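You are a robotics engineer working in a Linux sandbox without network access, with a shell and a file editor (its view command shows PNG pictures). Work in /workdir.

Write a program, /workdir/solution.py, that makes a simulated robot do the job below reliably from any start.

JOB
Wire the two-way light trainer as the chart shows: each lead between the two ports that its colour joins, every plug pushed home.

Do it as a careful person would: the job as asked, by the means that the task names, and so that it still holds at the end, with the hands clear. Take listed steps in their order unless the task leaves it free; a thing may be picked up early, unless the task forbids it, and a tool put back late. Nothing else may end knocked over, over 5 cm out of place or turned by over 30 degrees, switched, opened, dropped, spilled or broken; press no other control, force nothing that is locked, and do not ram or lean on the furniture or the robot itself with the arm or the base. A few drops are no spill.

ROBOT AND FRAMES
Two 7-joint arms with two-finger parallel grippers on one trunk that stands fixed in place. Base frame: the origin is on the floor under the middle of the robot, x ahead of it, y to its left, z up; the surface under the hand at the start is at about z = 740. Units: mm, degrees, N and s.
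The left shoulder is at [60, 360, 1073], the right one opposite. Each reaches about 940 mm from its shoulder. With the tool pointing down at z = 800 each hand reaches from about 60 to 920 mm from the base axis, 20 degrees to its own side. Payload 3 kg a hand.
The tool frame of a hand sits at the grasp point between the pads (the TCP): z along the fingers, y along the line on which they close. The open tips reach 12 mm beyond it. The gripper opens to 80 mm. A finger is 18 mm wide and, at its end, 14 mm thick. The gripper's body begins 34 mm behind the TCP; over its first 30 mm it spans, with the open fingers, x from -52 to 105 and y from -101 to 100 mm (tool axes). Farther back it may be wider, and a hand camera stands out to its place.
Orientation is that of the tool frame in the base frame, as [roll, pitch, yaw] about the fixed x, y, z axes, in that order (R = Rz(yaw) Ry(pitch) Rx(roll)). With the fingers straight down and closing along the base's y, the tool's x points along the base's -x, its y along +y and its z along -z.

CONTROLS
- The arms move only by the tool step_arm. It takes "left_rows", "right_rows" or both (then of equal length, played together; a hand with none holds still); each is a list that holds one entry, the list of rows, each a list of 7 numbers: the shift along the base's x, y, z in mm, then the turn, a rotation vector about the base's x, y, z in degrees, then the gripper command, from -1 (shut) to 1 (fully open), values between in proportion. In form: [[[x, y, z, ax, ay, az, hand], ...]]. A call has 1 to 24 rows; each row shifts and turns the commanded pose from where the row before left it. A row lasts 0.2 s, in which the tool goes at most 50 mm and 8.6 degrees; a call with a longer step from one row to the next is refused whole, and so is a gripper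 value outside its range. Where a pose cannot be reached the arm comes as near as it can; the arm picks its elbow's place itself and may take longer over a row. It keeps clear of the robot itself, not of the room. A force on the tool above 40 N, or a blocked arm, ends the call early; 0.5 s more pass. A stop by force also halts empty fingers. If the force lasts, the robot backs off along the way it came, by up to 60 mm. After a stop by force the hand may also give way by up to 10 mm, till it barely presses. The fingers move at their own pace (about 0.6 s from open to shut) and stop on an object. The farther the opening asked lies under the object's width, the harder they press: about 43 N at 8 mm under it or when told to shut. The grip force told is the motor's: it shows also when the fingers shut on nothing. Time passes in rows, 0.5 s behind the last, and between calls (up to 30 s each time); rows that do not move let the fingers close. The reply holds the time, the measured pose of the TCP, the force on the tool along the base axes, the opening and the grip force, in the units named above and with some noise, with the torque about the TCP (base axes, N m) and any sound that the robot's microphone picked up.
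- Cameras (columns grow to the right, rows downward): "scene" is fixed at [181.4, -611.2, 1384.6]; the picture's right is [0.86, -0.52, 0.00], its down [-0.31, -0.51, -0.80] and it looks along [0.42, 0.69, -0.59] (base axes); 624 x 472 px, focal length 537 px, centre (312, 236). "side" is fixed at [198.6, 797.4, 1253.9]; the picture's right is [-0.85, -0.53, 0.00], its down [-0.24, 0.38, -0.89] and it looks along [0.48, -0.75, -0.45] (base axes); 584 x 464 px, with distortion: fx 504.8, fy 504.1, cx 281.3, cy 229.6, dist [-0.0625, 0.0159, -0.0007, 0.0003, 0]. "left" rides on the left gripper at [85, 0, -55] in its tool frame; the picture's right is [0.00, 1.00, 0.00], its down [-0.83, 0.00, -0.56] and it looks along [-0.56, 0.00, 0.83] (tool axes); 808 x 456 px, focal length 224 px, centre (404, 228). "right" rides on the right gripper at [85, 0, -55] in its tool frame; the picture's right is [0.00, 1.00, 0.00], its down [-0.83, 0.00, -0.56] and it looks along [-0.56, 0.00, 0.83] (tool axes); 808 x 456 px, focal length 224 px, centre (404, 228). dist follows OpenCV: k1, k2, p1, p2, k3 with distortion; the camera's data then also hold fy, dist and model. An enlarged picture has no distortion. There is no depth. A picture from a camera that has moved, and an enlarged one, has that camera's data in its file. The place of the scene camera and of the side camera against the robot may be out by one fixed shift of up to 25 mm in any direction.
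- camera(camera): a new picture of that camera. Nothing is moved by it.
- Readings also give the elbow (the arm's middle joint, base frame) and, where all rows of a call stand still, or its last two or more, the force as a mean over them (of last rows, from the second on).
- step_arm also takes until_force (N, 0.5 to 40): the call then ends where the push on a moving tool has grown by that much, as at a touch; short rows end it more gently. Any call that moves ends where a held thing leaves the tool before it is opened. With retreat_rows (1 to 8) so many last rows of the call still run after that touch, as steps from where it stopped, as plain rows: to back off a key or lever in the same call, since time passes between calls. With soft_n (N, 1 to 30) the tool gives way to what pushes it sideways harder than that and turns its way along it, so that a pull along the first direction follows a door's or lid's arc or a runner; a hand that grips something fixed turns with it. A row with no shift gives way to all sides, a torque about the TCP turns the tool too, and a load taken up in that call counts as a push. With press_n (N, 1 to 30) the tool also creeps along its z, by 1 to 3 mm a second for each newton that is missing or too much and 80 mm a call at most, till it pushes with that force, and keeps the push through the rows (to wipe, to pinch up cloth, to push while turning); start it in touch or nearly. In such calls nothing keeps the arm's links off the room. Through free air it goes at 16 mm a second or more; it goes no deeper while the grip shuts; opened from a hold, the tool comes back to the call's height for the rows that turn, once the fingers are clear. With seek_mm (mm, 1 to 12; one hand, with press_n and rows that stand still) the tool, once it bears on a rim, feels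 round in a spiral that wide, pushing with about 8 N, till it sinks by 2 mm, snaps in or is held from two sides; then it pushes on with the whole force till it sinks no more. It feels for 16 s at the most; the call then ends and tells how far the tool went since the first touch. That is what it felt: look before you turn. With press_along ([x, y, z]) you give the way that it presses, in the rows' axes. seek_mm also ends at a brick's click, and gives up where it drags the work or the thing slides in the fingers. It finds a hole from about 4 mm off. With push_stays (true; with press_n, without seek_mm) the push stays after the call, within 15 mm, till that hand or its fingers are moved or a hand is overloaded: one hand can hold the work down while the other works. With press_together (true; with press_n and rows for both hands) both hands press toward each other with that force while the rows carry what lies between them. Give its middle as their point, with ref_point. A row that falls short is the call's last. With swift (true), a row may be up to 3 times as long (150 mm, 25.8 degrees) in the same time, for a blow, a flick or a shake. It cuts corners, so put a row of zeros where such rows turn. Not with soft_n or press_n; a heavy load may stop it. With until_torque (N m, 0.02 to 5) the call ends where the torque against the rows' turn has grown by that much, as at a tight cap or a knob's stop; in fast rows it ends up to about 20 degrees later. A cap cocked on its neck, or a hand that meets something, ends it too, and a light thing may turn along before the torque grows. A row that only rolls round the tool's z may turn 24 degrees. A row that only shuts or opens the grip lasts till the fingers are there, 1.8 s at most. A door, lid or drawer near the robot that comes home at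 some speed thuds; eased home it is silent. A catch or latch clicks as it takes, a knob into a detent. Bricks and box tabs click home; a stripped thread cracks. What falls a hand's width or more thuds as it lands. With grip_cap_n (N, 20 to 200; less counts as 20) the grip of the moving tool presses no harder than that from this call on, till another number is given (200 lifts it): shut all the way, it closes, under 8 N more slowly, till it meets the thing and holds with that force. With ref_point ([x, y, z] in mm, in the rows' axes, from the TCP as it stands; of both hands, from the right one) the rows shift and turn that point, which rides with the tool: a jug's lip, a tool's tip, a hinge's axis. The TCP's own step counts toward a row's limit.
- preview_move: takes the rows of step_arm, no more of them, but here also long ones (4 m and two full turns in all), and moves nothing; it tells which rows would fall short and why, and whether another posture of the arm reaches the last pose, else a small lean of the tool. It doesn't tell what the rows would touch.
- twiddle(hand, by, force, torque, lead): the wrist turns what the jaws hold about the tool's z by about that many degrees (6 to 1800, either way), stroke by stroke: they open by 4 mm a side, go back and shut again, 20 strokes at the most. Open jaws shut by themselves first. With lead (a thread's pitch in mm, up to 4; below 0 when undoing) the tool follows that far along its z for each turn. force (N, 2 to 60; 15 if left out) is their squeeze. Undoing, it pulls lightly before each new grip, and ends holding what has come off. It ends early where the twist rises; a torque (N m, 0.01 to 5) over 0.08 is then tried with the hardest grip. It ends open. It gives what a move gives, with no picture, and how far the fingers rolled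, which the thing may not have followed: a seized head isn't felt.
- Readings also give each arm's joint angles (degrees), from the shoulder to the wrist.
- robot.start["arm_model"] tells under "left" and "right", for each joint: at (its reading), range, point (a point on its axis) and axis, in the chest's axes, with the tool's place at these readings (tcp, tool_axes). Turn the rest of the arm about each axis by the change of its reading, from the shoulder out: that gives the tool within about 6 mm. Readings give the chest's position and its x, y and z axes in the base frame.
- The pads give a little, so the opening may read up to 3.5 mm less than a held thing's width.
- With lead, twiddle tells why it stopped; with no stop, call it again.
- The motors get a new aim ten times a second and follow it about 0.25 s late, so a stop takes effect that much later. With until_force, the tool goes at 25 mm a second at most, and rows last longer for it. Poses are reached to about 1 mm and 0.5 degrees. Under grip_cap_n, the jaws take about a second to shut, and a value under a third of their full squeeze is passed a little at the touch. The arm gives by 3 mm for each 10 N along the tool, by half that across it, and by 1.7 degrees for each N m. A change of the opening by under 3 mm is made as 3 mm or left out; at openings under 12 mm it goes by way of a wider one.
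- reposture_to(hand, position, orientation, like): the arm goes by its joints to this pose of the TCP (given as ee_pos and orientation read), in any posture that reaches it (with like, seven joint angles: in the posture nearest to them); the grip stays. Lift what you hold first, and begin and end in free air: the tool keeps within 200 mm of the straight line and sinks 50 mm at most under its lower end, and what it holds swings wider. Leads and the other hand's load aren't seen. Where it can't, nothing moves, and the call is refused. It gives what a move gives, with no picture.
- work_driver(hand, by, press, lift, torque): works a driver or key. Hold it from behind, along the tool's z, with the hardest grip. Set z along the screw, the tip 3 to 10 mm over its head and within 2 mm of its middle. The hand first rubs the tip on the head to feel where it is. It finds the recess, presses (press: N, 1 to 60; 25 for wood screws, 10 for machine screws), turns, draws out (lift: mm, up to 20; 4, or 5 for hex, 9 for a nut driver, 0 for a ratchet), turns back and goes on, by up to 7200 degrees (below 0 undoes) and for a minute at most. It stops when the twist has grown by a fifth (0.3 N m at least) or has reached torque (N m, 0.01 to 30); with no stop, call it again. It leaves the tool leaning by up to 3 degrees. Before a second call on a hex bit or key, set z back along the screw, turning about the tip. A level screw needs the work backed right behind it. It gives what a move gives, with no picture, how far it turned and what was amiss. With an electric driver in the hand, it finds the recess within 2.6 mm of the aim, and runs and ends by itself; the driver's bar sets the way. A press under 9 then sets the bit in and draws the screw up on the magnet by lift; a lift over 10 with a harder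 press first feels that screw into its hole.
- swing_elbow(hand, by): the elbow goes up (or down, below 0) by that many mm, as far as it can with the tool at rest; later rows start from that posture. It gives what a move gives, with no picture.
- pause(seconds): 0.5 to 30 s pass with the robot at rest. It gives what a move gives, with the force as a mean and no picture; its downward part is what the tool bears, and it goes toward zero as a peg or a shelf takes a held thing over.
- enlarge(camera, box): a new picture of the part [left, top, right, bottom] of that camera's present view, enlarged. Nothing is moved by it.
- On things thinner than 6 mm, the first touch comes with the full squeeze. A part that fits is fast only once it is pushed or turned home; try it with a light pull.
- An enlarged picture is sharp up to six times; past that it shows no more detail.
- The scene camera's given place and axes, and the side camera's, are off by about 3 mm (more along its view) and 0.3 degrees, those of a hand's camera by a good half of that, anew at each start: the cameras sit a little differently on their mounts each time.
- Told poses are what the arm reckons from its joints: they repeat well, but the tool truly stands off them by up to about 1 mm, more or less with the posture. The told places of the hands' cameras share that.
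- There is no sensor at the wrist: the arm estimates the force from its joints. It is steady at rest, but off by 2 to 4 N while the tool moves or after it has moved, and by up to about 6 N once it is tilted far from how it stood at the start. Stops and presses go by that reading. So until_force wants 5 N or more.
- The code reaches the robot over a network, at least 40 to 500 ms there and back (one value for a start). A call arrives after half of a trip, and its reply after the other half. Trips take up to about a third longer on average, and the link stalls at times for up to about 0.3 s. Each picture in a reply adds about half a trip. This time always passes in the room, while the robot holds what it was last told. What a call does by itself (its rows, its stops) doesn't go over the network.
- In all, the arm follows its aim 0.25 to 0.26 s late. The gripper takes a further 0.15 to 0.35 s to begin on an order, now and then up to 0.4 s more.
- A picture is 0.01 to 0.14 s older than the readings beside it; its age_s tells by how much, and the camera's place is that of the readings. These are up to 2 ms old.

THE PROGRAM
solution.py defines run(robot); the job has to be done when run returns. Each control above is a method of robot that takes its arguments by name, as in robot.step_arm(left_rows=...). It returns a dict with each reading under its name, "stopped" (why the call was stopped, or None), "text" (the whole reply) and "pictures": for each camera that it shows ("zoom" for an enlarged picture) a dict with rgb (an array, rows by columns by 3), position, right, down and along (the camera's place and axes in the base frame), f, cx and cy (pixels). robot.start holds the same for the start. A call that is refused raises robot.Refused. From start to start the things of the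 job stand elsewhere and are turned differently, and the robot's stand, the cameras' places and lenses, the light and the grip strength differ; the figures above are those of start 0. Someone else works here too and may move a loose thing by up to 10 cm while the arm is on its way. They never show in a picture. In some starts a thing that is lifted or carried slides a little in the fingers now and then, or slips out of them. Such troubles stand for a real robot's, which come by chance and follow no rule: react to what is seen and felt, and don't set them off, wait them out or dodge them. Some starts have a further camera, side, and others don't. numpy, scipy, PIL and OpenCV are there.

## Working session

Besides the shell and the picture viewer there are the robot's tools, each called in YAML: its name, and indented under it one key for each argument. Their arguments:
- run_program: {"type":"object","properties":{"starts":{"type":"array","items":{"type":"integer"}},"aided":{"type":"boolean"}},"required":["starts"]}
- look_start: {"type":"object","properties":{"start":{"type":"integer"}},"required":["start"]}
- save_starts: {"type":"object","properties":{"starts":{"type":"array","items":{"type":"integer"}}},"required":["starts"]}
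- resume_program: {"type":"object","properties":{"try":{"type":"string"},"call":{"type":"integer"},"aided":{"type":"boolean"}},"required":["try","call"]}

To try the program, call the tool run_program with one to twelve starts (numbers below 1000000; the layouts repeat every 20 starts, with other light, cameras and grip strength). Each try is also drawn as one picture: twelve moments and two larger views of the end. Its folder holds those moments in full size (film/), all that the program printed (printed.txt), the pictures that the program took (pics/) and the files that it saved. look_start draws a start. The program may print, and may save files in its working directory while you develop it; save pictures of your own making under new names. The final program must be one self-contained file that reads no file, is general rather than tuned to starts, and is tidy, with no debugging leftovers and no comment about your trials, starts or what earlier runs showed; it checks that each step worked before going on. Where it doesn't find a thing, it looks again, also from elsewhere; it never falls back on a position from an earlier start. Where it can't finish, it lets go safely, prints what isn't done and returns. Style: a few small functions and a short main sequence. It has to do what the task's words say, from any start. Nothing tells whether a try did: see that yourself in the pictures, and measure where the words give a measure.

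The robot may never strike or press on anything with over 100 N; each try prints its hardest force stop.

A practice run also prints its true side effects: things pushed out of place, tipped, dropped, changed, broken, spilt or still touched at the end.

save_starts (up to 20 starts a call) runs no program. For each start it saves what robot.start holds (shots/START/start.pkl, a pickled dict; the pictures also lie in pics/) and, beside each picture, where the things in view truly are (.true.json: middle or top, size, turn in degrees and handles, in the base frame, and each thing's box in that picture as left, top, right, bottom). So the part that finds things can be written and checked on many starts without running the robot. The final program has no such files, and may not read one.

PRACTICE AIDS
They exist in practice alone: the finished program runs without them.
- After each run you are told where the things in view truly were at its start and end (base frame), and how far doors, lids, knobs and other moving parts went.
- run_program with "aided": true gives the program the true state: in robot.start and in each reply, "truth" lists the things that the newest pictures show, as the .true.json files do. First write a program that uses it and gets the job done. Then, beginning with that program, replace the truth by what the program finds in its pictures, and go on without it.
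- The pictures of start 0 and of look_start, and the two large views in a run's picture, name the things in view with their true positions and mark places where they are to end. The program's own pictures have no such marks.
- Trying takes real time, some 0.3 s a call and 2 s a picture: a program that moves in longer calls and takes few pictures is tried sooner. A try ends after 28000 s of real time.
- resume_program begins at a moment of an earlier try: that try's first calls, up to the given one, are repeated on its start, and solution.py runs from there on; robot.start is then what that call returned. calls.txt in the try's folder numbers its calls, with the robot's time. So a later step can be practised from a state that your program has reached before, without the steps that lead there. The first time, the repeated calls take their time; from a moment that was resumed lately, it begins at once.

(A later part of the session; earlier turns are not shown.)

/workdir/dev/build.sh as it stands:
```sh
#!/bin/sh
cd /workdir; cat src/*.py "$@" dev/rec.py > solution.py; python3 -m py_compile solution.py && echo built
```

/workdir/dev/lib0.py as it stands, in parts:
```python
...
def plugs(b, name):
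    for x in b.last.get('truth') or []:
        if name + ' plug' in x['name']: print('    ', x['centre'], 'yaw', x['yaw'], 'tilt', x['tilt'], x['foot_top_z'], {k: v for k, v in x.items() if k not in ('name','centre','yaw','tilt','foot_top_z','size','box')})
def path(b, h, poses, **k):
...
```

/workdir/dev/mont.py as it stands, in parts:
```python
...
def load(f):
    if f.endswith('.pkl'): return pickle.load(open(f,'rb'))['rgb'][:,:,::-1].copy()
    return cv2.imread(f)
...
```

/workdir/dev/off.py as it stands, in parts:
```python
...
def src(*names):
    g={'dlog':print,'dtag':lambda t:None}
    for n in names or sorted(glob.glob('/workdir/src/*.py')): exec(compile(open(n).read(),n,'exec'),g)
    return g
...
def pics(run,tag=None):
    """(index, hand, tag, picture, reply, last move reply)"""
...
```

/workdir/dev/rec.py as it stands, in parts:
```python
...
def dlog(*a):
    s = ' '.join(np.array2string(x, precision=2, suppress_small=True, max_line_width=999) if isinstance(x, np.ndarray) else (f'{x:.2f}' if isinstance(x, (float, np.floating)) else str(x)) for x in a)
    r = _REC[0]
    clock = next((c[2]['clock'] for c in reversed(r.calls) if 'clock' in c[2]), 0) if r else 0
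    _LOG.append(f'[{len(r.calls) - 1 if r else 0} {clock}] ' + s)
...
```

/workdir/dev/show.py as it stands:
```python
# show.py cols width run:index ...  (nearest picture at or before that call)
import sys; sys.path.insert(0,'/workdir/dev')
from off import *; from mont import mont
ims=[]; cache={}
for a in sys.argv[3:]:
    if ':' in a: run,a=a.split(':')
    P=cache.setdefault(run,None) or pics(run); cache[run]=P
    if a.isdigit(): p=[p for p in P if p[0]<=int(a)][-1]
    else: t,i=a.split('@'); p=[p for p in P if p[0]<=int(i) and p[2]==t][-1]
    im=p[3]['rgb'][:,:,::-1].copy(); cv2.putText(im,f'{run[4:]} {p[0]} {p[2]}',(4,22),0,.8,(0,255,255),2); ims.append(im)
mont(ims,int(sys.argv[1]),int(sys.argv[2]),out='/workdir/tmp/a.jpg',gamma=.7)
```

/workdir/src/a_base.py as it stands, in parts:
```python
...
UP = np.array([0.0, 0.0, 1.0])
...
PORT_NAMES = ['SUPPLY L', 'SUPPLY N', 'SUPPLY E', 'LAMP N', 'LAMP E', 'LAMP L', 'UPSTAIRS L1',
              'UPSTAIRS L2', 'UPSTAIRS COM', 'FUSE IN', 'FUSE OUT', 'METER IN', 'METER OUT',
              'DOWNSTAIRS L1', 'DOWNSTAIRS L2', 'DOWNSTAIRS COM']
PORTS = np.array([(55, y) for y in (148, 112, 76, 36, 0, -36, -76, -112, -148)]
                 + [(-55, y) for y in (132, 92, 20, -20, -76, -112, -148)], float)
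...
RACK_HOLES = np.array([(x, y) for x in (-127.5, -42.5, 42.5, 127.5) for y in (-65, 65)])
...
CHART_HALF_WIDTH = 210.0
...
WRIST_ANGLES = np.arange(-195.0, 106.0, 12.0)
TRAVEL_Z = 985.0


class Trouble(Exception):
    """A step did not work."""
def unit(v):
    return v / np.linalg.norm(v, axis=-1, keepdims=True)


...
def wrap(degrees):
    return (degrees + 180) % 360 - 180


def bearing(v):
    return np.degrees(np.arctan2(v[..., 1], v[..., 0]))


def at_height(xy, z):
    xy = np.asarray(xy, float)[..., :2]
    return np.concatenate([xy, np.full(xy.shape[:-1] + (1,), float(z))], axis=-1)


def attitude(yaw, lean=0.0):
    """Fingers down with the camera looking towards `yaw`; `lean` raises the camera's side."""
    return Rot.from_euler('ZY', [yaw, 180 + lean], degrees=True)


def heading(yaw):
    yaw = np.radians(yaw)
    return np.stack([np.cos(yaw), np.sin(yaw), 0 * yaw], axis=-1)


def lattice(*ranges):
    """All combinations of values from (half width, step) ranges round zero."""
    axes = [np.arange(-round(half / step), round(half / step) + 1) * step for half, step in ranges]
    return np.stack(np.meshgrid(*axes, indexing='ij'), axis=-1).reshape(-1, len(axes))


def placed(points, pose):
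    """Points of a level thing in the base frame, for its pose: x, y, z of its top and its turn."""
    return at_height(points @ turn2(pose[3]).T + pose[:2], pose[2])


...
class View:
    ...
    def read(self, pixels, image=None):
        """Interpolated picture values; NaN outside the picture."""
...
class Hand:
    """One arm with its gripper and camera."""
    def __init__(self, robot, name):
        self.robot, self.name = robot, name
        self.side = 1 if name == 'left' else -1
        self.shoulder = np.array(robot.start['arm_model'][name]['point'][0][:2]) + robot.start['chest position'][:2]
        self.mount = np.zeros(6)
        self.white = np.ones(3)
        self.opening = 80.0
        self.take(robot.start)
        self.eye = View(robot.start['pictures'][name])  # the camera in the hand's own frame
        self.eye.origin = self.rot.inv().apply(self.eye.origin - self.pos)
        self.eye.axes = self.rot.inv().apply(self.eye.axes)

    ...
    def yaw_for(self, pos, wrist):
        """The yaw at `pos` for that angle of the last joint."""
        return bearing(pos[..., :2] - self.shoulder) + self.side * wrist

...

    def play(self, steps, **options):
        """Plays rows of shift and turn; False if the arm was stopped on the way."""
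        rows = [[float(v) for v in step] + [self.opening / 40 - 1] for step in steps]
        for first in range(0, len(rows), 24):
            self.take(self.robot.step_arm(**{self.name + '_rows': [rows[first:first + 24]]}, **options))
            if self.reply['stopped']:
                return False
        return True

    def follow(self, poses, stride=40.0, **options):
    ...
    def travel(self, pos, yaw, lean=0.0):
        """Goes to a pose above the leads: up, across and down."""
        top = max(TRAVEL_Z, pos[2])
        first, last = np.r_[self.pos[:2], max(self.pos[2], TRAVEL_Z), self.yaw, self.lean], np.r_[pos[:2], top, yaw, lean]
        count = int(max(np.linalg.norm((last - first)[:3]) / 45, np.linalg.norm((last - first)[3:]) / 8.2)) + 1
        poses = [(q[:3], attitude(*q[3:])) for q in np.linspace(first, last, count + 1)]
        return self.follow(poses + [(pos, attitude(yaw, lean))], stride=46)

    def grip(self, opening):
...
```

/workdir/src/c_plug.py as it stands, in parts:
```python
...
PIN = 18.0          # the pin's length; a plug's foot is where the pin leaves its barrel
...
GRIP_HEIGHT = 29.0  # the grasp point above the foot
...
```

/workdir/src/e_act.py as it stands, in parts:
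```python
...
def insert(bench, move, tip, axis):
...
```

resume_program:
  try: "010_start9"
  call: 243

```text
start 9: the program ran to its end; ended at 385 s after 6 calls; force stops 0; side effects: brown lead a is still touched; brown lead is still touched; picture: runs/017_start9/film.png
truly, at the start (base frame, mm): red lead middle [474.0, 354.0, 850.0]; red plug middle [474.0, 419.0, 773.0], turned -90.0 degrees; red plug middle [474.0, 289.0, 773.0], turned -90.0 degrees; green lead middle [559.0, 354.0, 850.0]; green plug middle [559.0, 419.0, 773.0], turned -90.0 degrees; green plug middle [559.0, 289.0, 773.0], turned -90.0 degrees; black lead middle [644.0, 354.0, 850.0]; black plug middle [644.0, 419.0, 773.0], turned -90.0 degrees; black plug middle [644.0, 289.0, 773.0], turned -90.0 degrees; brown lead middle [729.0, 354.0, 850.0]; brown plug middle [729.0, 419.0, 773.0], turned -90.0 degrees; brown plug middle [729.0, 289.0, 773.0], turned -90.0 degrees; blue lead middle [474.0, -246.0, 850.0]; blue plug middle [474.0, -181.0, 773.0], turned -90.0 degrees; blue plug middle [474.0, -311.0, 773.0], turned -90.0 degrees; orange lead middle [559.0, -246.0, 850.0]
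truly, at the end (base frame, mm): red lead middle [474.0, 354.0, 850.0]; red plug middle [474.0, 419.0, 773.0], turned -90.0 degrees; red plug middle [474.0, 289.0, 773.0], turned -90.0 degrees; green lead middle [555.0, 347.0, 847.0]; green plug middle [558.0, 419.0, 773.0], turned -95.0 degrees; green plug middle [558.0, 288.0, 773.0], turned -88.0 degrees; black lead middle [572.0, -6.0, 866.0]; black plug middle [510.0, -27.0, 791.0], turned 151.0 degrees; black plug middle [619.0, -11.0, 791.0], turned -59.0 degrees; brown lead middle [671.0, 256.0, 843.0]; brown plug middle [587.0, 212.0, 797.0], turned 69.0 degrees; brown plug middle [728.0, 290.0, 773.0], turned -21.0 degrees; blue lead middle [589.0, 126.0, 844.0]; blue plug middle [592.0, 175.0, 791.0], turned 40.0 degrees; blue plug middle [603.0, 100.0, 791.0], turned 135.0 degrees; orange lead middle [558.0, -240.0, 849.0]
[ 0.2  0.3 -6.3] [ 0.3 -1.   0.1] [-1.9 -1.1 22.2] None None 378.9
[ 0.1  0.3 -6.4] [ 0.3 -1.   0.1] [-2.8 -0.8 25.1] None None 380.8
[ 0.1  0.3 -6.5] [ 0.3 -1.   0.1] [-2.6 -1.  24.7] None None 382.6
[ 0.1  0.3 -6.6] [ 0.3 -1.   0.1] [-2.2 -1.1 22.9] None None 384.4
[]
```

```bash
cd /workdir && cat > dev/e9.py <<'EOF'


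def two_hands(robot):
    robot.start = dict(robot.start)
    robot.start['pictures'] = {n: robot.camera(camera=n)['pictures'][n] for n in ('left', 'right')}
    return Hand(robot, 'left'), Hand(robot, 'right')


def true_tilt(robot, h):
    T = robot.camera(camera=h.name)['truth']
    p = min((x for x in T if x['name'].endswith('plug')), key=lambda x: np.linalg.norm(np.array(x['centre']) - h.pos))
    k = np.array([x for x in T if x['name'] == p['name'].replace('plug', 'lead')][0]['corners']); c = np.array(p['centre'])
    k = k[np.argmin(np.linalg.norm(k - c, axis=1))]
    return c, k - c, p['tilt']


def run(robot):
    h, o = sorted(two_hands(robot), key=lambda h: h.pos[2])
    h.opening = 0
    p0, r0 = h.pos, h.rot
    print(h.yaw, h.lean, p0, true_tilt(robot, h))
    h.play([np.zeros(6)] * 6, press_n=24, press_along=[0, 0, -1])
    f, s = heading(h.yaw), heading(h.yaw + 90)
    last = np.zeros(3)
    for d in (0 * f, 1.5 * f, 1.5 * s, -1.5 * f, -1.5 * s, 3 * f, 3 * s, -3 * f, -3 * s):
        h.play([np.r_[(d - last) / 2, 0, 0, 0]] * 2 + [np.zeros(6)] * 2, press_n=24, press_along=[0, 0, -1]); last = d
        print((h.pos - p0).round(1), h.force, h.reply.get('heard'), h.reply['stopped'], true_tilt(robot, h))
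        if h.reply.get('heard'): break
EOF
dev/build.sh dev/e9.py
```

```text
built
```

resume_program:
  try: "010_start4"
  call: 105
  aided: true

```text
start 4: the program ran to its end; ended at 202 s after 20 calls; force stops 0; side effects: black lead a is still touched; black lead is still touched; picture: runs/018_start4/film.png
truly, at the start (base frame, mm): red lead middle [424.0, 254.0, 850.0]; red plug middle [424.0, 319.0, 773.0], turned -90.0 degrees; red plug middle [424.0, 189.0, 773.0], turned -90.0 degrees; green lead middle [509.0, 254.0, 850.0]; green plug middle [509.0, 319.0, 773.0], turned -90.0 degrees; green plug middle [509.0, 189.0, 773.0], turned -90.0 degrees; black lead middle [594.0, 254.0, 850.0]; black plug middle [594.0, 319.0, 773.0], turned -90.0 degrees; black plug middle [594.0, 189.0, 773.0], turned -90.0 degrees; brown lead middle [679.0, 254.0, 850.0]; brown plug middle [679.0, 319.0, 773.0], turned -90.0 degrees; brown plug middle [679.0, 189.0, 773.0], turned -90.0 degrees; blue lead middle [424.0, -346.0, 850.0]; blue plug middle [424.0, -281.0, 773.0], turned -90.0 degrees; blue plug middle [424.0, -411.0, 773.0], turned -90.0 degrees; orange lead middle [509.0, -346.0, 850.0]
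truly, at the end (base frame, mm): red lead middle [424.0, 254.0, 850.0]; red plug middle [424.0, 319.0, 773.0], turned -90.0 degrees; red plug middle [424.0, 189.0, 773.0], turned -90.0 degrees; green lead middle [507.0, 232.0, 835.0]; green plug middle [509.0, 318.0, 773.0], turned -90.0 degrees; green plug middle [509.0, 189.0, 773.0], turned -88.0 degrees; black lead middle [563.0, -115.0, 853.0]; black plug middle [499.0, -113.0, 791.0], turned 152.0 degrees; black plug middle [608.0, -106.0, 791.0], turned -46.0 degrees; brown lead middle [676.0, 228.0, 833.0]; brown plug middle [679.0, 318.0, 773.0], turned -90.0 degrees; brown plug middle [679.0, 189.0, 773.0], turned -89.0 degrees; blue lead middle [424.0, -346.0, 850.0]; blue plug middle [424.0, -281.0, 773.0], turned -90.0 degrees; blue plug middle [424.0, -411.0, 773.0], turned -90.0 degrees; orange lead middle [509.0, -346.0, 850.0]
-2.1888356537979234 3.2 [ 501.3 -112.8  823. ] (array([ 499., -113.,  804.]), array([ 1., -1., 27.]), 2)
[ 0.9 -0.3 -6.8] [-4.4  3.6 24.5] None None (array([ 500., -114.,  797.]), array([ 1.,  0., 27.]), 3)
[ 1.1 -0.3 -6.9] [-8.5  4.4 23.7] None None (array([ 500., -114.,  797.]), array([ 1.,  0., 27.]), 3)
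[ 1.1 -0.1 -6.9] [-5.4 -0.1 23.9] None None (array([ 500., -114.,  797.]), array([ 1.,  0., 27.]), 3)
[ 1.  -0.1 -7. ] [-2.5  2.  23.5] None None (array([ 500., -114.,  797.]), array([ 1.,  0., 27.]), 3)
[ 1.1 -0.5 -7.1] [-6.1  6.9 25.5] None None (array([ 500., -114.,  797.]), array([ 1.,  0., 27.]), 3)
[ 1.4 -0.4 -7.3] [-11.5   5.1  23.9] None None (array([ 500., -114.,  797.]), array([ 1.,  0., 27.]), 3)
[ 1.3  0.3 -7.6] [-4.8 -3.  23.4] None None (array([ 500., -113.,  797.]), array([ 1.,  0., 27.]), 3)
[ -0.2   0.1 -14.2] [ 1.3  0.6 14. ] snap None (array([ 499., -113.,  791.]), array([ 0.,  0., 27.]), 0)
```

resume_program:
  try: "010_start9"
  call: 243
  aided: true

```text
start 9: the program ran to its end; ended at 393 s after 20 calls; force stops 0; side effects: brown lead a is still touched; brown lead is still touched; picture: runs/019_start9/film.png
truly, at the start (base frame, mm): red lead middle [474.0, 354.0, 850.0]; red plug middle [474.0, 419.0, 773.0], turned -90.0 degrees; red plug middle [474.0, 289.0, 773.0], turned -90.0 degrees; green lead middle [559.0, 354.0, 850.0]; green plug middle [559.0, 419.0, 773.0], turned -90.0 degrees; green plug middle [559.0, 289.0, 773.0], turned -90.0 degrees; black lead middle [644.0, 354.0, 850.0]; black plug middle [644.0, 419.0, 773.0], turned -90.0 degrees; black plug middle [644.0, 289.0, 773.0], turned -90.0 degrees; brown lead middle [729.0, 354.0, 850.0]; brown plug middle [729.0, 419.0, 773.0], turned -90.0 degrees; brown plug middle [729.0, 289.0, 773.0], turned -90.0 degrees; blue lead middle [474.0, -246.0, 850.0]; blue plug middle [474.0, -181.0, 773.0], turned -90.0 degrees; blue plug middle [474.0, -311.0, 773.0], turned -90.0 degrees; orange lead middle [559.0, -246.0, 850.0]
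truly, at the end (base frame, mm): red lead middle [474.0, 354.0, 850.0]; red plug middle [474.0, 419.0, 773.0], turned -90.0 degrees; red plug middle [474.0, 289.0, 773.0], turned -90.0 degrees; green lead middle [555.0, 347.0, 847.0]; green plug middle [558.0, 419.0, 773.0], turned -95.0 degrees; green plug middle [558.0, 288.0, 773.0], turned -88.0 degrees; black lead middle [571.0, -6.0, 866.0]; black plug middle [510.0, -27.0, 791.0], turned 151.0 degrees; black plug middle [619.0, -11.0, 791.0], turned -59.0 degrees; brown lead middle [671.0, 255.0, 840.0]; brown plug middle [586.0, 211.0, 791.0], turned 70.0 degrees; brown plug middle [728.0, 290.0, 773.0], turned -21.0 degrees; blue lead middle [589.0, 126.0, 844.0]; blue plug middle [592.0, 175.0, 791.0], turned 40.0 degrees; blue plug middle [603.0, 100.0, 791.0], turned 135.0 degrees; orange lead middle [558.0, -240.0, 849.0]
65.10000000000002 5.500000000000001 [586.3 211.5 819.2] (array([587., 212., 803.]), array([ 0.,  1., 27.]), 2)
[ 0.6  0.2 -5.8] [-4.4  1.8 22.9] None None (array([587., 212., 798.]), array([ 0.,  1., 27.]), 3)
[ 0.7  0.2 -5.9] [-5.7  0.4 23.1] None None (array([587., 212., 798.]), array([ 0.,  1., 27.]), 3)
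[ 0.5  0.3 -6. ] [-3.3  0.  24.2] None None (array([587., 212., 798.]), array([ 0.,  1., 26.]), 3)
[ 0.3 -0.3 -7. ] [-4.3  3.6 22.9] None None (array([587., 212., 796.]), array([ 0.,  1., 27.]), 2)
[ 0.4 -0.4 -7.2] [-7.5  0.6 22.2] None None (array([587., 212., 796.]), array([ 0.,  0., 27.]), 2)
[ 0.4 -0.2 -7.3] [-8.4 -3.9 23.6] None None (array([587., 212., 796.]), array([ 0.,  1., 27.]), 3)
[ 0.1  0.1 -7.6] [ 1.5 -4.  22.4] None None (array([586., 212., 796.]), array([ 0.,  1., 27.]), 2)
[  0.   -1.  -12.8] [-2.8  4.9 16.8] snap None (array([586., 211., 791.]), array([ 0.,  1., 27.]), 1)
```

```bash
cd /workdir
python3 dev/summ.py 010_start10 010_start0 | grep -E "pur|yel|==" ; grep -E "aim|enter" runs/010_start10/log.txt | tail -12 | cut -c1-170; python3 - <<'EOF'
import sys; sys.path.insert(0,'/workdir/dev')
from off import *
print([(p[0],p[2]) for p in pics('010_start10')][-16:])
EOF
```

```text
== 010_start10
179 yel r r>U2 [87,-60,4,-146] a(18°,+0.6) a(4°,-0.4) a(-6°,-0.0,q0.56/0.58) a(4°,+0.8) MISS3.4 p10 NOSNAP a(0°,+0.3,q0.48/0.76) p14 NOSNAP a(0°,+0.5) p18
230 yel r r>D2 [108,-56,4,-128] a(3°,+0.7) p17
411 pur r r>UC [99,-63,4,-176] a(5°,+4.1,q0.49/0.88) a(5°,-1.4,q0.47/0.98) MISS-4.2 a(3°,+3.8,q0.42/0.95) a(3°,+1.8,q0.47/0.9) MISS-3.2 a(-3°,+7.3,q0.43/0.95) a(3°,-1.1,q0.49/0.83) a(4°,-3.1,q0.45/0.86) a(-14°,-2.9,q0.39/0.65) MISS2.3 a(1°,-0.8,q0.44/0.75,noport) a(3°,-1.9,q0.45/0.95) MISS-4.5 EXC
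== 010_start0
178 yel r r>UC [103,-20,4,-119] a(4°,+1.7) p11 NOSNAP a(1°,+0.1) MISS1.0 a(0°,+0.1) p12 NOSNAP a(-0°,-0.3) p13 NOSNAP EXC
[432 734.4] enter -4.19 [ 1.96 -0.81] [-4.  -1.5 23.9]
[438 738.5] aim True [ 0.56 -0.43  0.  ] q [ 0.3  -5.25 -0.2  -2.25  0.25] 3.81 0.42 0.95 tip [-1.5  -1.31 44.67] 2.80
[442 741.7] aim True [ 0.4  -0.43  0.  ] q [-0.45 -0.24  0.65 -0.25  0.  ] 1.84 0.47 0.90 tip [-1.57 -0.66 44.21] 2.55
[445 746.0] enter -3.25 [0.48 0.24] [-3.4 -1.2 18.3]
[451 750.2] aim True [ 0.44 -0.34  0.  ] q [-2.3  -7.75 -0.95 -5.75  0.  ] 7.33 0.43 0.95 tip [ 1.19 -1.62 41.16] -3.20
[455 753.4] aim True [ 0.72 -0.37  0.  ] q [ 1.4  -1.16  0.55  6.5   0.5 ] -1.07 0.49 0.83 tip [ 0.95 -1.21 40.7 ] 3.30
[459 756.7] aim True [ 0.5  -0.07  0.  ] q [0.3  4.   0.1  0.25 0.5 ] -3.14 0.45 0.86 tip [-1.8  -1.29 43.65] 3.55
[463 759.8] aim True [ 0.52 -0.48  0.  ] q [ -4.65   5.26  -0.3  -18.     0.  ] -2.90 0.39 0.65 tip [-3.03 -1.61 45.32] -14.45
[465 763.5] enter 2.28 [-0.74  0.73] [-5.5 -0.7  8.6]
[471 767.5] aim False [0. 0. 0.] q [ 3.75 -6.9   0.4  15.    1.  ] -0.77 0.44 0.75 tip [ 2.06 -1.47 39.83] 0.55
[475 771.1] aim True [ 0.44 -0.56  0.  ] q [0.35 0.39 0.5  2.5  0.75] -1.86 0.45 0.95 tip [ 1.25 -1.21 40.06] 3.05
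[477 774.5] enter -4.52 [ 2.54 -1.98] [-7.7 -6.2 28.6]
[(442, 'second'), (446, 'miss'), (449, 'first'), (451, 'second'), (453, 'first'), (455, 'second'), (457, 'first'), (459, 'second'), (461, 'first'), (463, 'second'), (466, 'miss'), (469, 'first'), (471, 'second'), (473, 'first'), (475, 'second'), (478, 'miss')]
```

```bash
cd /workdir && python3 dev/show.py 3 480 010_start10:second@424 second@442 second@475
```

```text
(no output)
```

View /workdir/tmp/a.jpg

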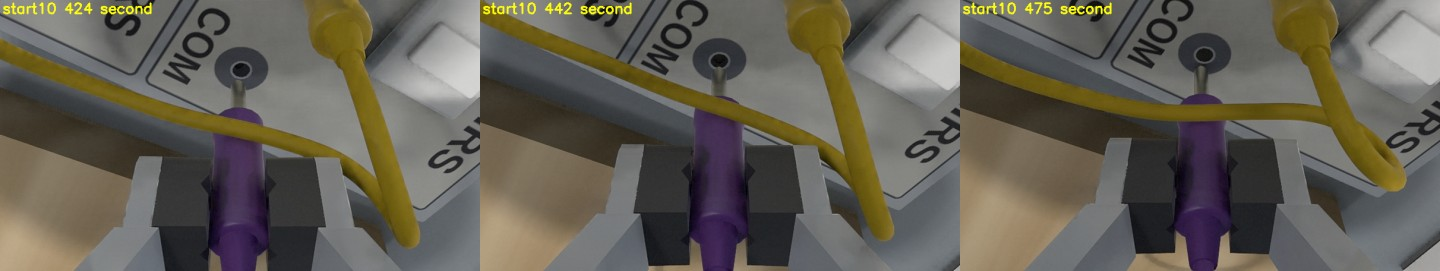

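```bash
cd /workdir && mkdir -p old && cp -r src old/src_010 && python3 - <<'EOF'
import re
p='src/a_base.py'; s=open(p).read()
s=s.replace('''def attitude(yaw, lean=0.0):
    """Fingers down with the camera looking towards `yaw`; `lean` raises the camera's side."""
    return Rot.from_euler('ZY', [yaw, 180 + lean], degrees=True)


def heading(yaw):
    yaw = np.radians(yaw)
    return np.stack([np.cos(yaw), np.sin(yaw), 0 * yaw], axis=-1)
''','''def heading(yaw):
    yaw = np.radians(yaw)
    return np.stack([np.cos(yaw), np.sin(yaw), 0 * yaw], axis=-1)


def tool_axes(yaw, lean):
    """A hand's axes as rows: fingers down, the camera looking towards `yaw`, its side raised by `lean`."""
    yaw, lean = np.broadcast_arrays(yaw, np.radians(lean))
    back, cos, sin = -heading(yaw), np.cos(lean)[..., None], np.sin(lean)[..., None]
    return np.stack([cos * back + sin * UP, heading(yaw + 90), sin * back - cos * UP], axis=-2)


def attitude(yaw, lean=0.0):
    return Rot.from_matrix(tool_axes(yaw, lean).T)
''')
s=s.replace("self.shoulder = np.array(robot.start['arm_model'][name]['point'][0][:2]) + robot.start['chest position'][:2]",
"self.shoulder = np.add(robot.start['arm_model'][name]['point'][0], robot.start['chest position'])")
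s=s.replace("return bearing(pos[..., :2] - self.shoulder) + self.side * wrist","return bearing(pos - self.shoulder) + self.side * wrist")
s=s.replace('''    def play(self, steps, **options):''','''    def stretch(self, pos, pointing):
        """How far the wrist is from the shoulder with the fingers there, pointing that way."""
        arm = pos - 210 * pointing - self.shoulder
        along = (arm * pointing).sum(axis=-1)
        return np.hypot(along, np.linalg.norm(arm - along[..., None] * pointing, axis=-1) - 88)

    def within_reach(self, pos, rot):
        """That pose, drawn in towards the shoulder if the arm would not reach it."""
        excess = max(self.stretch(pos, rot.apply(UP)) - MAX_STRETCH, 0)
        return pos - 1.1 * excess * unit(at_height(pos - self.shoulder, 0)), rot

    def play(self, steps, **options):''')
s=s.replace('''        """Goes to a pose above the leads: up, across and down."""
        top = max(TRAVEL_Z, pos[2])
        first, last = np.r_[self.pos[:2], max(self.pos[2], TRAVEL_Z), self.yaw, self.lean], np.r_[pos[:2], top, yaw, lean]
        count = int(max(np.linalg.norm((last - first)[:3]) / 45, np.linalg.norm((last - first)[3:]) / 8.2)) + 1
        poses = [(q[:3], attitude(*q[3:])) for q in np.linspace(first, last, count + 1)]
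        return self.follow(poses + [(pos, attitude(yaw, lean))], stride=46)
''','''        """Goes to a pose over the leads: up, across and down.  False if it did not get there."""
        first = np.r_[self.pos[:2], max(self.pos[2], TRAVEL_Z), self.yaw, self.lean]
        last = np.r_[pos[:2], max(pos[2], TRAVEL_Z), yaw, lean]
        count = int(max(np.linalg.norm((last - first)[:3]) / 45, np.linalg.norm((last - first)[3:]) / 8.2)) + 1
        poses = [(q[:3], attitude(*q[3:])) for q in np.linspace(first, last, count + 1)] + [(pos, attitude(yaw, lean))]
        self.follow([self.within_reach(*pose) for pose in poses], stride=46)
        return self.is_at(*poses[-1])

    def is_at(self, pos, rot):
        return np.linalg.norm(self.pos - pos) < 12 and (self.rot * rot.inv()).magnitude() < 0.05
''')
s=s.replace("TRAVEL_Z = 985.0\n","MAX_STRETCH = 708.0\nTRAVEL_Z = 985.0\n")
open(p,'w').write(s)
EOF
cat > src/d_plan.py <<'EOF'


# ---------------------------------------------------------------- planning a lead's walk

LEANS = np.array([4.0, 12.0, 20.0, -4.0, -11.0])
LEAN_COSTS = np.array([0.0, 0.3, 0.8, 0.3, 0.9])
NOSE = np.array([115.0, 0.0, -62.0])  # the camera's outer end, over which an arch can hook
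HULL = np.array([(-52, y, -34) for y in (-50, 50)] + [(x, y, -34) for x in (-35, 35) for y in (-101, 101)]
                + [(108, y, z) for y in (-28, 28) for z in (-34, -75)], float)
RUN_UP = 40.0     # a standing plug is approached from this far behind, and left that way
MAX_SPAN = 182.0  # the farthest that a lead's plugs may stand apart
SUPPLY = {port for port, name in enumerate(PORT_NAMES) if name.startswith('SUPPLY')}

Move = namedtuple('Move', 'hand source target anchor pick_yaw place_yaw lean swing twist')


class Lead:
    """The two ports that a lead is to join, and the holes that its plugs are in."""

    def __init__(self, ports, holes, colour):
        self.ports, self.holes, self.colour = set(ports), set(holes), colour
        self.name = ' - '.join(PORT_NAMES[port] for port in ports)
        self.twist = 0.0


class Bench:
    """What is known of the work.  Its holes are the trainer's ports, then those of the racks."""

    def __init__(self, trainer, racks, chart, leads):
        self.trainer, self.racks, self.chart, self.leads = trainer, racks, chart, leads
        self.failures = []  # hand, hole and yaw of each stance that did not work

    @property
    def holes(self):
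        return np.concatenate([placed(PORTS, self.trainer)] + [placed(RACK_HOLES, rack) for rack in self.racks])


def strain(value, easy, limit):
    """A cost that is 0 up to `easy`, 1 at `limit`, and steep beyond it."""
    part = np.maximum((value - easy) / (limit - easy), 0)
    return part ** 2 + 100 * np.maximum(part - 1, 0)


def ramp(value, none, full):
    return np.clip((value - none) / (full - none), 0, 1)


def arch(ends):
    """Points along a lead that stands between two holes."""
    part = np.linspace(0.08, 0.92, 9)[:, None]
    rise = 0.88 * np.sqrt(max(112 ** 2 - ((ends[1] - ends[0]) ** 2).sum() / 4, 0))
    return ends[0] + part * (ends[1] - ends[0]) + (47 + 2 * rise * np.sqrt(part * (1 - part))) * UP


def route(start, goal, anchor, swing, count):
    """Places of a plug's foot on its way round the other plug, as high as the lead allows."""
    first, last = (np.linalg.norm((end - anchor)[:2]) for end in (start, goal))
    middle = np.interp(abs(swing), [40, 110], [min(first, last), 62])
    time = np.linspace(0, 1, count)
    turned = np.interp(time, [0.1, 0.9], [0, 1])
    radius = np.interp(time, [0, 0.35, 0.65, 1], [first, middle, middle, last])
    points = anchor + radius[:, None] * heading(bearing(start - anchor) + swing * turned)
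    slack = np.sqrt(np.maximum(170 ** 2 - radius ** 2, 0))
    least = np.interp(time, [0, 0.2, 1], [start[2], goal[2], goal[2]]) + PIN + 14
    points[:, 2] = np.maximum(anchor[2] + np.minimum(slack, 95), least)
    return points, turned


class Planner:
    """Weighs the ways to move one lead among the others."""

    def __init__(self, bench, hands, lead):
        self.bench, self.hands, self.lead, self.holes = bench, hands, lead, bench.holes
        others = [sorted(other.holes) for other in bench.leads if other is not lead]
        self.free = set(range(len(PORTS))).difference(*others)
        self.plugs = self.holes[sum(others, [])]
        self.arches = np.array([arch(self.holes[pair]) for pair in others if len(pair) == 2])
        self.chart_axes = Rot.from_euler('ZYX', bench.chart[3:], degrees=True).as_matrix()
        self.stances = {}

    def gaps_to_arches(self, points):
        """How far each point of each arch lies from the points: sideways, and above them."""
        offset = self.arches - points[..., None, None, :]
        return np.hypot(offset[..., 0], offset[..., 1]), offset[..., 2]

    def pose_cost(self, hand, points, yaws, leans):
        """What the arm's reach, the chart's nearness and arches at the camera cost."""
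        axes = tool_axes(yaws, leans)
        hull = (points[..., None, :] + HULL @ axes - self.bench.chart[:3]) @ self.chart_axes
        chart_gap = np.maximum(-hull[..., 0], np.abs(hull[..., 1]) - CHART_HALF_WIDTH).min(axis=-1)
        gap, above = self.gaps_to_arches(points + NOSE @ axes)
        hooking = (ramp(gap, 65, 25) * ramp(above, -10, 20)).max(axis=-1).sum(axis=-1)
        return strain(hand.stretch(points, axes[..., 2, :]), 672, MAX_STRETCH) + strain(chart_gap, 25, 5) + 4 * hooking

    def stance(self, hand, hole):
        """The hand's possible yaws at a hole, and their costs for each lean."""
        if (hand, hole) not in self.stances:
            foot = self.holes[hole]
            yaws = hand.yaw_for(foot, WRIST_ANGLES)
            back, grasp = -heading(yaws), foot + GRIP_HEIGHT * UP
            cost = np.max([self.pose_cost(hand, grasp + part * RUN_UP * (back + 0.75 * UP), yaws, LEANS[:, None])
                           for part in (0, 0.5, 1)], axis=0)
            behind, aside = back @ (self.plugs - foot).T, np.abs(heading(yaws + 90) @ (self.plugs - foot).T)
            finger_gap = np.hypot(np.maximum(np.abs(behind) - 10, 0), np.maximum(aside - 26, 0)) - 6
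            under = (behind > -58) & (behind < 114) & (aside < np.where(behind > 41, 34, 107))
            head_room = 18 + foot[2] - self.plugs[:, 2] + behind * np.tan(np.radians(LEANS))[:, None, None]
            cost += (1.5 * strain(finger_gap, 12, 2) + strain(np.where(under, head_room, 99), 10, -2)).sum(axis=-1)
            sight_gap = self.gaps_to_arches(grasp + np.array([25, 45, 65])[:, None, None] * back)[0].min(axis=(0, -1))
            cost += 1.5 * ramp(sight_gap, 35, 5).sum(axis=-1) + 0.3 * strain(np.abs(WRIST_ANGLES + 45), 125, 151)
            for failed_hand, failed_hole, yaw in self.bench.failures:
                cost += 4 * ramp(np.abs(yaws - yaw), 50, 0) * ((failed_hand, failed_hole) == (hand, hole))
            self.stances[hand, hole] = yaws, cost
        return self.stances[hand, hole]

    def stance_towards(self, hand, hole, anchor):
        """The same where the lead runs to `anchor`, and the lead's direction as each yaw counts it."""
        yaws, cost = self.stance(hand, hole)
        askew = wrap(bearing(self.holes[anchor] - self.holes[hole]) - yaws)
        return yaws, cost + 2.5 * strain(np.abs(askew), 15, 98), yaws + askew

    def route_cost(self, points):
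        """What it costs to carry a plug along these points past the other leads."""
        tips = points - PIN * UP
        low = ramp(tips[:, 2], 845, 825)
        crossing = (ramp(self.gaps_to_arches(tips)[0].min(axis=-1), 35, 5) * (0.7 + 3 * low[:, None])).max(axis=0)
        gap = np.linalg.norm((self.plugs - tips[:, None])[..., :2], axis=-1).min(axis=-1)
        return crossing.sum() + (low * strain(gap, 28, 14)).max()

    def move(self, hand, source, target, anchor, twist):
        """The cheapest way for this hand to take a plug from one hole to another: cost, move."""
        pick_yaws, pick_cost, pick_arch = self.stance_towards(hand, source, anchor)
        place_yaws, place_cost, place_arch = self.stance_towards(hand, target, anchor)
        swings, turns = np.round(place_arch - pick_arch[:, None], 3), place_yaws - pick_yaws[:, None]
        twists = (twist + 2 * swings - turns) * (anchor < len(PORTS))  # a plug spins freely in a rack
        ends = (pick_cost[:, :, None] + place_cost[:, None, :] + LEAN_COSTS[:, None, None]
                + 3 * strain(np.abs(twists), 60, 360) + np.abs(swings) / 400)
        best = (np.inf, None)
        for swing in np.unique(swings[ends.min(axis=0) < 40]):
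            costs = np.where(swings == swing, ends, np.inf)
            lean, pick, place = np.unravel_index(np.argsort(costs, axis=None)[:10], costs.shape)
            points, turned = route(*self.holes[[source, target, anchor]], swing, 25)
            yaws = pick_yaws[pick, None] + turns[pick, place, None] * turned[2:-2:2]
            way = self.pose_cost(hand, points[2:-2:2] + GRIP_HEIGHT * UP, yaws, LEANS[lean, None]).max(axis=1)
            costs = costs[lean, pick, place] + way + self.route_cost(points)
            k = costs.argmin()
            if costs[k] < best[0]:
                best = costs[k], Move(hand, source, target, anchor, pick_yaws[pick[k]], place_yaws[place[k]],
                                      LEANS[lean[k]], swing, twists[pick[k], place[k]])
        return best

    def walk(self):
        """The cheapest row of moves that brings the lead to its ports, by way of free ports if need be."""
        lead, done, ticket = self.lead, set(), itertools.count()
        queue = [(0.0, next(ticket), 0.0, frozenset(lead.holes), lead.twist, [])]
        while queue:
            _, _, spent, state, twist, moves = heapq.heappop(queue)
            if state == lead.ports:
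                dlog('plan', lead.name, spent)
                return moves
            if state in done:
                continue
            done.add(state)
            for (source, anchor), target in itertools.product(itertools.permutations(state), self.free - state):
                span = np.linalg.norm((self.holes[target] - self.holes[anchor])[:2])
                after = frozenset((anchor, target))
                if not 60 < span < MAX_SPAN or after <= SUPPLY or after in done:
                    continue
                cost, move = min((self.move(hand, source, target, anchor, twist) for hand in self.hands),
                                 key=lambda option: option[0])
                if cost < 40:
                    cost += spent + 4 + 2 * strain(span, 155, MAX_SPAN)
                    heapq.heappush(queue, (cost + 4 * len(lead.ports - after), next(ticket), cost, after,
                                           move.twist, moves + [move]))
        raise Trouble('no way to its ports was found')


def urgency(bench, lead):
    """Leads with far to go come first, those that will arch over other ports last."""
    holes = bench.holes
    ends = holes[sorted(lead.ports)]
    way = np.linalg.norm(ends[:, None] - holes[sorted(lead.holes)], axis=-1).min()
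    detour = np.linalg.norm(holes[:len(PORTS), None] - ends, axis=-1).sum(axis=1) - np.linalg.norm(ends[1] - ends[0])
    return way - 60 * (detour < 5).sum()
EOF
cat > dev/plan_test.py <<'EOF'
import sys,time,json; sys.path.insert(0,'dev')
from off import *
g=src(); globals().update(g); costs=[]; g['dlog']=lambda *a:costs.append(a[-1])
L=pickle.load(open('dev/layouts.pkl','rb'))
class R: start=pickle.load(open('shots/0/start.pkl','rb'))
hands=[Hand(R,n) for n in('left','right')]
W=dict(red=(10,11),green=(2,4),black=(6,13),brown=(0,9),blue=(1,3),orange=(12,15),purple=(5,8),yellow=(7,14))
SH='SL SN SE LN LE LL U1 U2 UC FI FO MI MO D1 D2 DC'.split()+['r']*16
def bench(s):
    l=L[s]; leads=[Lead(p,(16+2*i,17+2*i),n) for i,(n,p) in enumerate(W.items())]
    return Bench(l['trainer'],[np.array([l['x0']+127.5,l['yc']+k*300,762,0]) for k in(1,-1)],np.r_[l['chart'][:3],np.degrees(l['chart'][3]),30,0],leads)
def hook(P,m):
    out=[]
    for hole,yaw in((m.source,m.pick_yaw),(m.target,m.place_yaw)):
        pts=P.holes[hole]+GRIP_HEIGHT*UP+np.array([0,.5,1])[:,None]*RUN_UP*(0.75*UP-heading(yaw))
        gap,above=P.gaps_to_arches(pts+NOSE@tool_axes(yaw,m.lean)); out.append((ramp(gap,65,25)*ramp(above,-10,20)).max())
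    return max(out)
if __name__=='__main__':
  for s in map(int,sys.argv[2:]):
    b=bench(s); t0=time.time(); out=[]; n=0; H=0
    for lead in sorted(b.leads,key=lambda x:-urgency(b,x)):
        P=Planner(b,hands,lead)
        try: M=P.walk()
        except Trouble: out.append(lead.colour+' FAIL'); lead.holes=set(lead.ports); continue
        n+=len(M); lead.holes=set(lead.ports); H+=sum(hook(P,m) for m in M)
        ask=lambda m,h,y:wrap(bearing(P.holes[m.anchor]-P.holes[h])-y)
        if sys.argv[1]=='v': out.append(f'\n  {lead.colour} {costs[-1]-4*len(M):.1f}: '+' | '.join(f'{m.hand.name[0]} {SH[m.source]}>{SH[m.target]} y{m.pick_yaw:.0f}>{m.place_yaw:.0f} a{ask(m,m.source,m.pick_yaw):.0f}>{ask(m,m.target,m.place_yaw):.0f} l{m.lean:.0f} s{m.swing:.0f} t{m.twist:.0f} h{hook(P,m):.1f}' for m in M))
        else: out.append(f'{lead.colour[:3]}{len(M)}:{costs[-1]-4*len(M):.1f}')
    print(s,n,f'{time.time()-t0:.0f}s hook {H:.1f}',*out,flush=True)
EOF
python3 dev/plan_test.py v 9 1; python3 dev/plan_test.py q $(seq 0 19)
```

```text
9 19 1s hook 0.2 
  black 2.4: l r>SE y-81>59 a-9>13 l4 s162 t0 h0.0 | l r>U1 y-82>-228 a-26>-33 l4 s-153 t-160 h0.0 | l SE>D1 y-85>-8 a3>16 l4 s90 t-57 h0.0 
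  blue 3.7: r r>DC y82>-51 a8>-67 l4 s-208 t-0 h0.0 | l r>MO y40>-100 a22>18 l4 s-144 t-148 h0.0 | r DC>LN y69>200 a29>16 l4 s117 t-44 h0.0 | l MO>SN y44>-106 a-9>24 l4 s-117 t-128 h0.0 
  yellow 4.6: r r>U2 y79>-52 a11>-1 l-4 s-142 t-0 h0.0 | r r>D2 y138>-35 a-10>44 l4 s-119 t-65 h0.0 
  brown 1.8: l r>SL y-94>53 a4>-26 l4 s118 t0 h0.0 | l r>FI y-141>46 a-11>-29 l4 s169 t151 h0.0 
  red 5.5: l r>FO y-91>-222 a1>-44 l4 s-176 t-0 h0.2 | l r>MI y-97>59 a11>39 l4 s184 t213 h0.0 
  green 9.6: l r>SE y-104>59 a14>45 l12 s194 t0 h0.1 | l r>LE y-47>-223 a-29>-38 l4 s-186 t-195 h0.0 
  purple 4.7: r r>UC y92>221 a-2>58 l4 s189 t0 h0.0 | r r>LL y80>230 a19>48 l4 s179 t209 h0.0 
  orange 2.4: r r>DC y105>-39 a-15>-26 l4 s-155 t-0 h0.0 | r r>MO y143>-39 a-28>-42 l4 s-196 t-211 h0.0
1 16 1s hook 0.0 
  black 2.6: l r>SE y-102>40 a12>29 l4 s159 t0 h0.0 | l r>U1 y-90>-246 a-21>-31 l4 s-166 t-176 h0.0 | l SE>D1 y-92>-25 a-5>18 l4 s90 t-63 h0.0 
  blue 5.1: r r>U2 y88>209 a2>27 l4 s146 t0 h0.0 | r r>LN y84>-64 a-28>-33 l4 s-153 t-157 h0.0 | r U2>SN y65>230 a18>33 l4 s180 t38 h0.0 yellow FAIL 
  brown 1.4: l r>SL y-88>46 a-2>-16 l4 s120 t0 h0.0 | l r>FI y-147>26 a-4>-25 l4 s152 t131 h0.0 
  red 2.5: l r>FO y-96>59 a6>35 l4 s184 t0 h0.0 | l r>MI y-100>53 a13>30 l4 s170 t187 h0.0 
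  green 9.3: r r>SE y-53>119 a-37>-18 l4 s191 t0 h0.0 | l r>LE y-82>-241 a4>-35 l4 s-198 t-237 h0.0 
  orange 3.9: r r>DC y104>-54 a-14>7 l4 s-137 t-0 h0.0 | r r>MO y96>-49 a36>-47 l4 s-229 t-313 h0.0 
  purple 4.3: r r>UC y95>37 a-5>-88 l4 s-141 t-0 h0.0 | r r>LL y109>217 a20>46 l4 s135 t161 h0.0
0 19 1s hook 0.1 bla3:4.1 blu3:4.9 yel3:25.2 red2:1.8 bro2:2.8 gre2:21.9 ora2:3.8 pur2:3.8
1 16 1s hook 0.0 bla3:2.6 blu3:5.1 yellow FAIL bro2:1.4 red2:2.5 gre2:9.3 ora2:3.9 pur2:4.3
2 19 1s hook 0.2 bla3:5.3 blu3:4.5 yel3:27.9 bro2:1.2 red2:2.2 gre2:14.2 ora2:3.5 pur2:3.8
3 19 1s hook 0.1 bla3:5.6 blu4:3.3 yel2:4.8 red2:1.8 bro2:3.7 gre2:14.2 ora2:3.5 pur2:5.6
4 19 1s hook 0.1 bla3:2.9 blu4:3.7 yel2:3.6 red2:2.3 bro2:2.3 gre2:12.1 pur2:5.3 ora2:2.4
5 20 1s hook 0.2 bla4:2.0 blu3:6.2 yel3:18.2 bro2:2.8 red2:2.3 gre2:10.8 ora2:3.6 pur2:5.4
6 19 1s hook 0.1 bla3:4.7 blu3:4.6 yel3:24.9 bro2:3.0 red2:2.9 gre2:27.2 ora2:3.4 pur2:4.3
7 19 1s hook 0.3 bla3:3.9 blu3:5.8 yel2:4.7 red2:2.2 gre3:4.1 bro2:3.0 ora2:3.7 pur2:4.3
8 20 1s hook 0.1 bla3:4.2 blu4:4.4 yel2:4.5 red2:2.0 gre3:7.1 bro2:3.8 ora2:3.0 pur2:4.4
9 19 1s hook 0.2 bla3:2.4 blu4:3.7 yel2:4.6 bro2:1.8 red2:5.5 gre2:9.6 pur2:4.7 ora2:2.4
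10 20 1s hook 0.0 bla3:4.2 blu4:4.2 yel2:4.4 red2:1.9 gre3:5.9 bro2:3.2 ora2:2.9 pur2:4.6
11 20 2s hook 0.1 bla3:2.8 blu4:3.4 yel3:6.2 bro2:1.2 red2:2.1 gre2:10.5 ora2:3.4 pur2:4.7
12 19 1s hook 1.2 bla4:3.8 blu4:6.3 red2:2.0 yel2:23.3 gre3:6.7 brown FAIL ora2:3.2 pur2:6.4
13 19 1s hook 0.1 bla3:4.5 blu3:4.2 yel3:24.7 bro2:1.2 red2:2.2 gre2:12.6 ora2:3.7 pur2:4.0
14 20 1s hook 0.1 bla4:2.3 blu4:3.8 yel2:3.9 red2:2.0 bro2:3.2 gre2:11.8 pur2:6.4 ora2:2.5
15 18 2s hook 0.2 bla4:3.0 blu4:3.7 red2:3.0 yel2:4.4 bro2:3.5 green FAIL pur2:7.1 ora2:2.6
16 21 1s hook 0.3 bla4:2.0 blu4:3.5 red2:3.2 gre3:3.7 bro2:3.0 yel2:4.0 ora2:3.1 pur2:7.0
17 20 1s hook 0.2 bla3:3.2 blu4:3.2 yel3:3.3 bro2:1.4 red2:2.7 gre2:8.2 ora2:3.2 pur2:6.8
18 19 1s hook 0.1 bla3:3.9 blu4:3.3 yel2:3.9 red2:2.2 bro2:2.5 gre2:12.6 ora2:3.5 pur2:6.3
19 20 1s hook 0.4 bla3:2.8 blu4:3.3 yel3:6.1 bro2:2.5 red2:3.2 gre2:8.0 ora2:3.4 pur2:7.0
```

```bash
cd /workdir && cat > dev/why.py <<'EOF'
import sys; sys.path.insert(0,'dev')
from plan_test import *
s,col=int(sys.argv[1]),sys.argv[2]; b=bench(s)
print('x0',L[s]['x0'],'yc',L[s]['yc'],'trainer',b.trainer[:2],np.degrees(b.trainer[3]),'chart',b.chart)
for lead in sorted(b.leads,key=lambda x:-urgency(b,x)):
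    if lead.colour==col: break
    lead.holes=set(lead.ports)
P=Planner(b,hands,lead)
try:
  tw=0
  for m in P.walk():
    c=P.move(m.hand,m.source,m.target,m.anchor,tw)[0]; tw=m.twist; li=list(LEANS).index(m.lean); o=[]
    for hole,yaw in((m.source,m.pick_yaw),(m.target,m.place_yaw)):
        y,cs=P.stance(m.hand,hole); k=np.abs(y-yaw).argmin(); o+=[cs[li,k],P.stance_towards(m.hand,hole,m.anchor)[1][li,k]-cs[li,k]]
    pts,t=route(*P.holes[[m.source,m.target,m.anchor]],m.swing,25)
    print(m.hand.name,SH[m.source],SH[m.target],'span',np.linalg.norm(P.holes[m.target]-P.holes[m.anchor]).round(),np.array(m[4:]).round(),'cost',round(c,1),'stance/askew',np.array(o),'route',round(P.route_cost(pts),1),'way',P.pose_cost(m.hand,pts+29*UP,m.pick_yaw+t*(m.place_yaw-m.pick_yaw),m.lean).round(0)[::2])
except Trouble: print('FAIL')
for h in hands:
  for a,c in itertools.permutations(lead.holes): 
    cs=P.stance_towards(h,a,c)[1]; print(h.name,P.holes[a],cs.min().round(1))
print({SH[p]:[int(np.linalg.norm((P.holes[p]-P.holes[h])[:2])) for h in sorted(lead.holes)] for p in P.free})
EOF
for a in "0 yellow" "1 yellow" "12 brown" "15 green" "6 green" "12 yellow"; do echo == $a; python3 dev/why.py $a; done 2>&1 | cut -c1-260
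```

```text
== 0 yellow
x0 524.0 yc 54.0 trainer [604.66  57.15] -11.52581607753068 chart [918. -87. 830.   0.  30.   0.]
right r UC span 172.0 [ 103.   -8.    4. -119.   -0.] cost 22.0 stance/askew [0.   0.   0.   0.01] route 21.7 way [0. 0. 0. 0. 0. 0. 0. 0. 0. 0. 0. 0. 0.]
right r D2 span 116.0 [ 137.  -59.    4. -181. -166.] cost 1.9 stance/askew [0.   0.   0.3  0.07] route 0.7 way [0. 0. 0. 0. 0. 0. 0. 0. 0. 0. 0. 0. 0.]
right UC U2 span 110.0 [172. 126.   4.  18. -84.] cost 0.7 stance/askew [0.   0.01 0.31 0.27] route 0.0 way [0. 0. 0. 0. 0. 0. 0. 0. 0. 0. 0. 0. 0.]
left [ 779. -311.  762.] 488.3
left [ 779. -181.  762.] 206.5
right [ 779. -311.  762.] 0.0
right [ 779. -181.  762.] 0.0
{'SL': [510, 383], 'SE': [444, 319], 'LE': [376, 257], 'LL': [346, 230], 'U2': [285, 184], 'UC': [259, 171], 'FI': [547, 428], 'FO': [514, 398], 'MI': [457, 350], 'MO': [428, 326], 'D2': [367, 286], 'DC': [348, 278]}
== 1 yellow
x0 424.0 yc -146.0 trainer [ 475.26 -126.34] -6.667076424905155 chart [ 759. -212.  830.    3.   30.    0.]
FAIL
left [ 679. -511.  762.] 758.0
left [ 679. -381.  762.] 410.0
right [ 679. -511.  762.] 0.0
right [ 679. -381.  762.] 1.5
{'SL': [541, 416], 'SE': [474, 352], 'LE': [406, 289], 'LL': [375, 262], 'U2': [312, 212], 'UC': [284, 194], 'FI': [575, 461], 'FO': [542, 430], 'MI': [484, 380], 'MO': [453, 355], 'D2': [389, 309], 'DC': [368, 298]}
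== 12 brown
x0 624.0 yc -46.0 trainer [731.26 -58.  ] -4.210693695957752 chart [990.   2. 830.   0.  30.   0.]
FAIL
left [879. 189. 762.] 27.9
left [879. 319. 762.] 1.4
right [879. 189. 762.] 463.9
right [879. 319. 762.] 727.2
{'SL': [132, 247], 'LL': [302, 427], 'UC': [411, 538], 'FI': [222, 308], 'MO': [332, 442], 'DC': [445, 562]}
== 15 green
x0 574.0 yc -46.0 trainer [700.48 -57.63] 6.74557964748282 chart [ 972. -148.  830.   -6.   30.    0.]
FAIL
left [659. 189. 762.] 0.2
left [659. 319. 762.] 0.0
right [659. 189. 762.] 0.6
right [659. 319. 762.] 254.9
{'SE': [186, 307], 'LE': [258, 382], 'LL': [293, 418], 'UC': [403, 529], 'MO': [273, 403], 'DC': [400, 530]}
== 6 green
x0 574.0 yc 54.0 trainer [625.79  43.39] -1.6575037681486409 chart [984. -69. 830.  12.  30.   0.]
left r SE span 174.0 [ -81. -216.    4. -172.   -0.] cost 24.0 stance/askew [0.   0.   1.89 0.34] route 21.4 way [0. 0. 0. 0. 0. 0. 0. 0. 0. 0. 0. 0. 0.]
left r LE span 76.0 [ -58. -222.    4. -190. -215.] cost 2.3 stance/askew [0.   0.03 0.59 0.43] route 0.0 way [0. 0. 0. 0. 0. 0. 0. 0. 0. 0. 0. 0. 0.]
left [659. 289. 762.] 0.9
left [659. 419. 762.] 0.0
right [659. 289. 762.] 161.4
right [659. 419. 762.] 487.4
{'SE': [172, 302], 'LE': [248, 377], 'LL': [283, 413], 'UC': [395, 525], 'MO': [278, 403], 'DC': [402, 530]}
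== 12 yellow
x0 624.0 yc -46.0 trainer [731.26 -58.  ] -4.210693695957752 chart [990.   2. 830.   0.  30.   0.]
right r U2 span 149.0 [  23.    6.  -11. -137.   -0.] cost 6.5 stance/askew [1.16 0.97 1.48 0.5 ] route 0.7 way [1. 0. 0. 0. 0. 0. 0. 0. 0. 0. 0. 0. 0.]
right r D2 span 110.0 [  45.  -51.  -11. -138. -179.] cost 16.7 stance/askew [12.12  1.98  0.23  0.37] route 0.0 way [1. 0. 0. 0. 0. 0. 0. 0. 0. 0. 0. 0. 0.]
left [ 879. -411.  762.] 937.6
left [ 879. -281.  762.] 631.8
right [ 879. -411.  762.] 2.1
right [ 879. -281.  762.] 2.6
{'SL': [503, 375], 'SE': [433, 307], 'LE': [361, 237], 'LL': [327, 206], 'U2': [257, 147], 'UC': [226, 125], 'FI': [525, 407], 'MO': [394, 290], 'D2': [323, 240], 'DC': [299, 227]}
```

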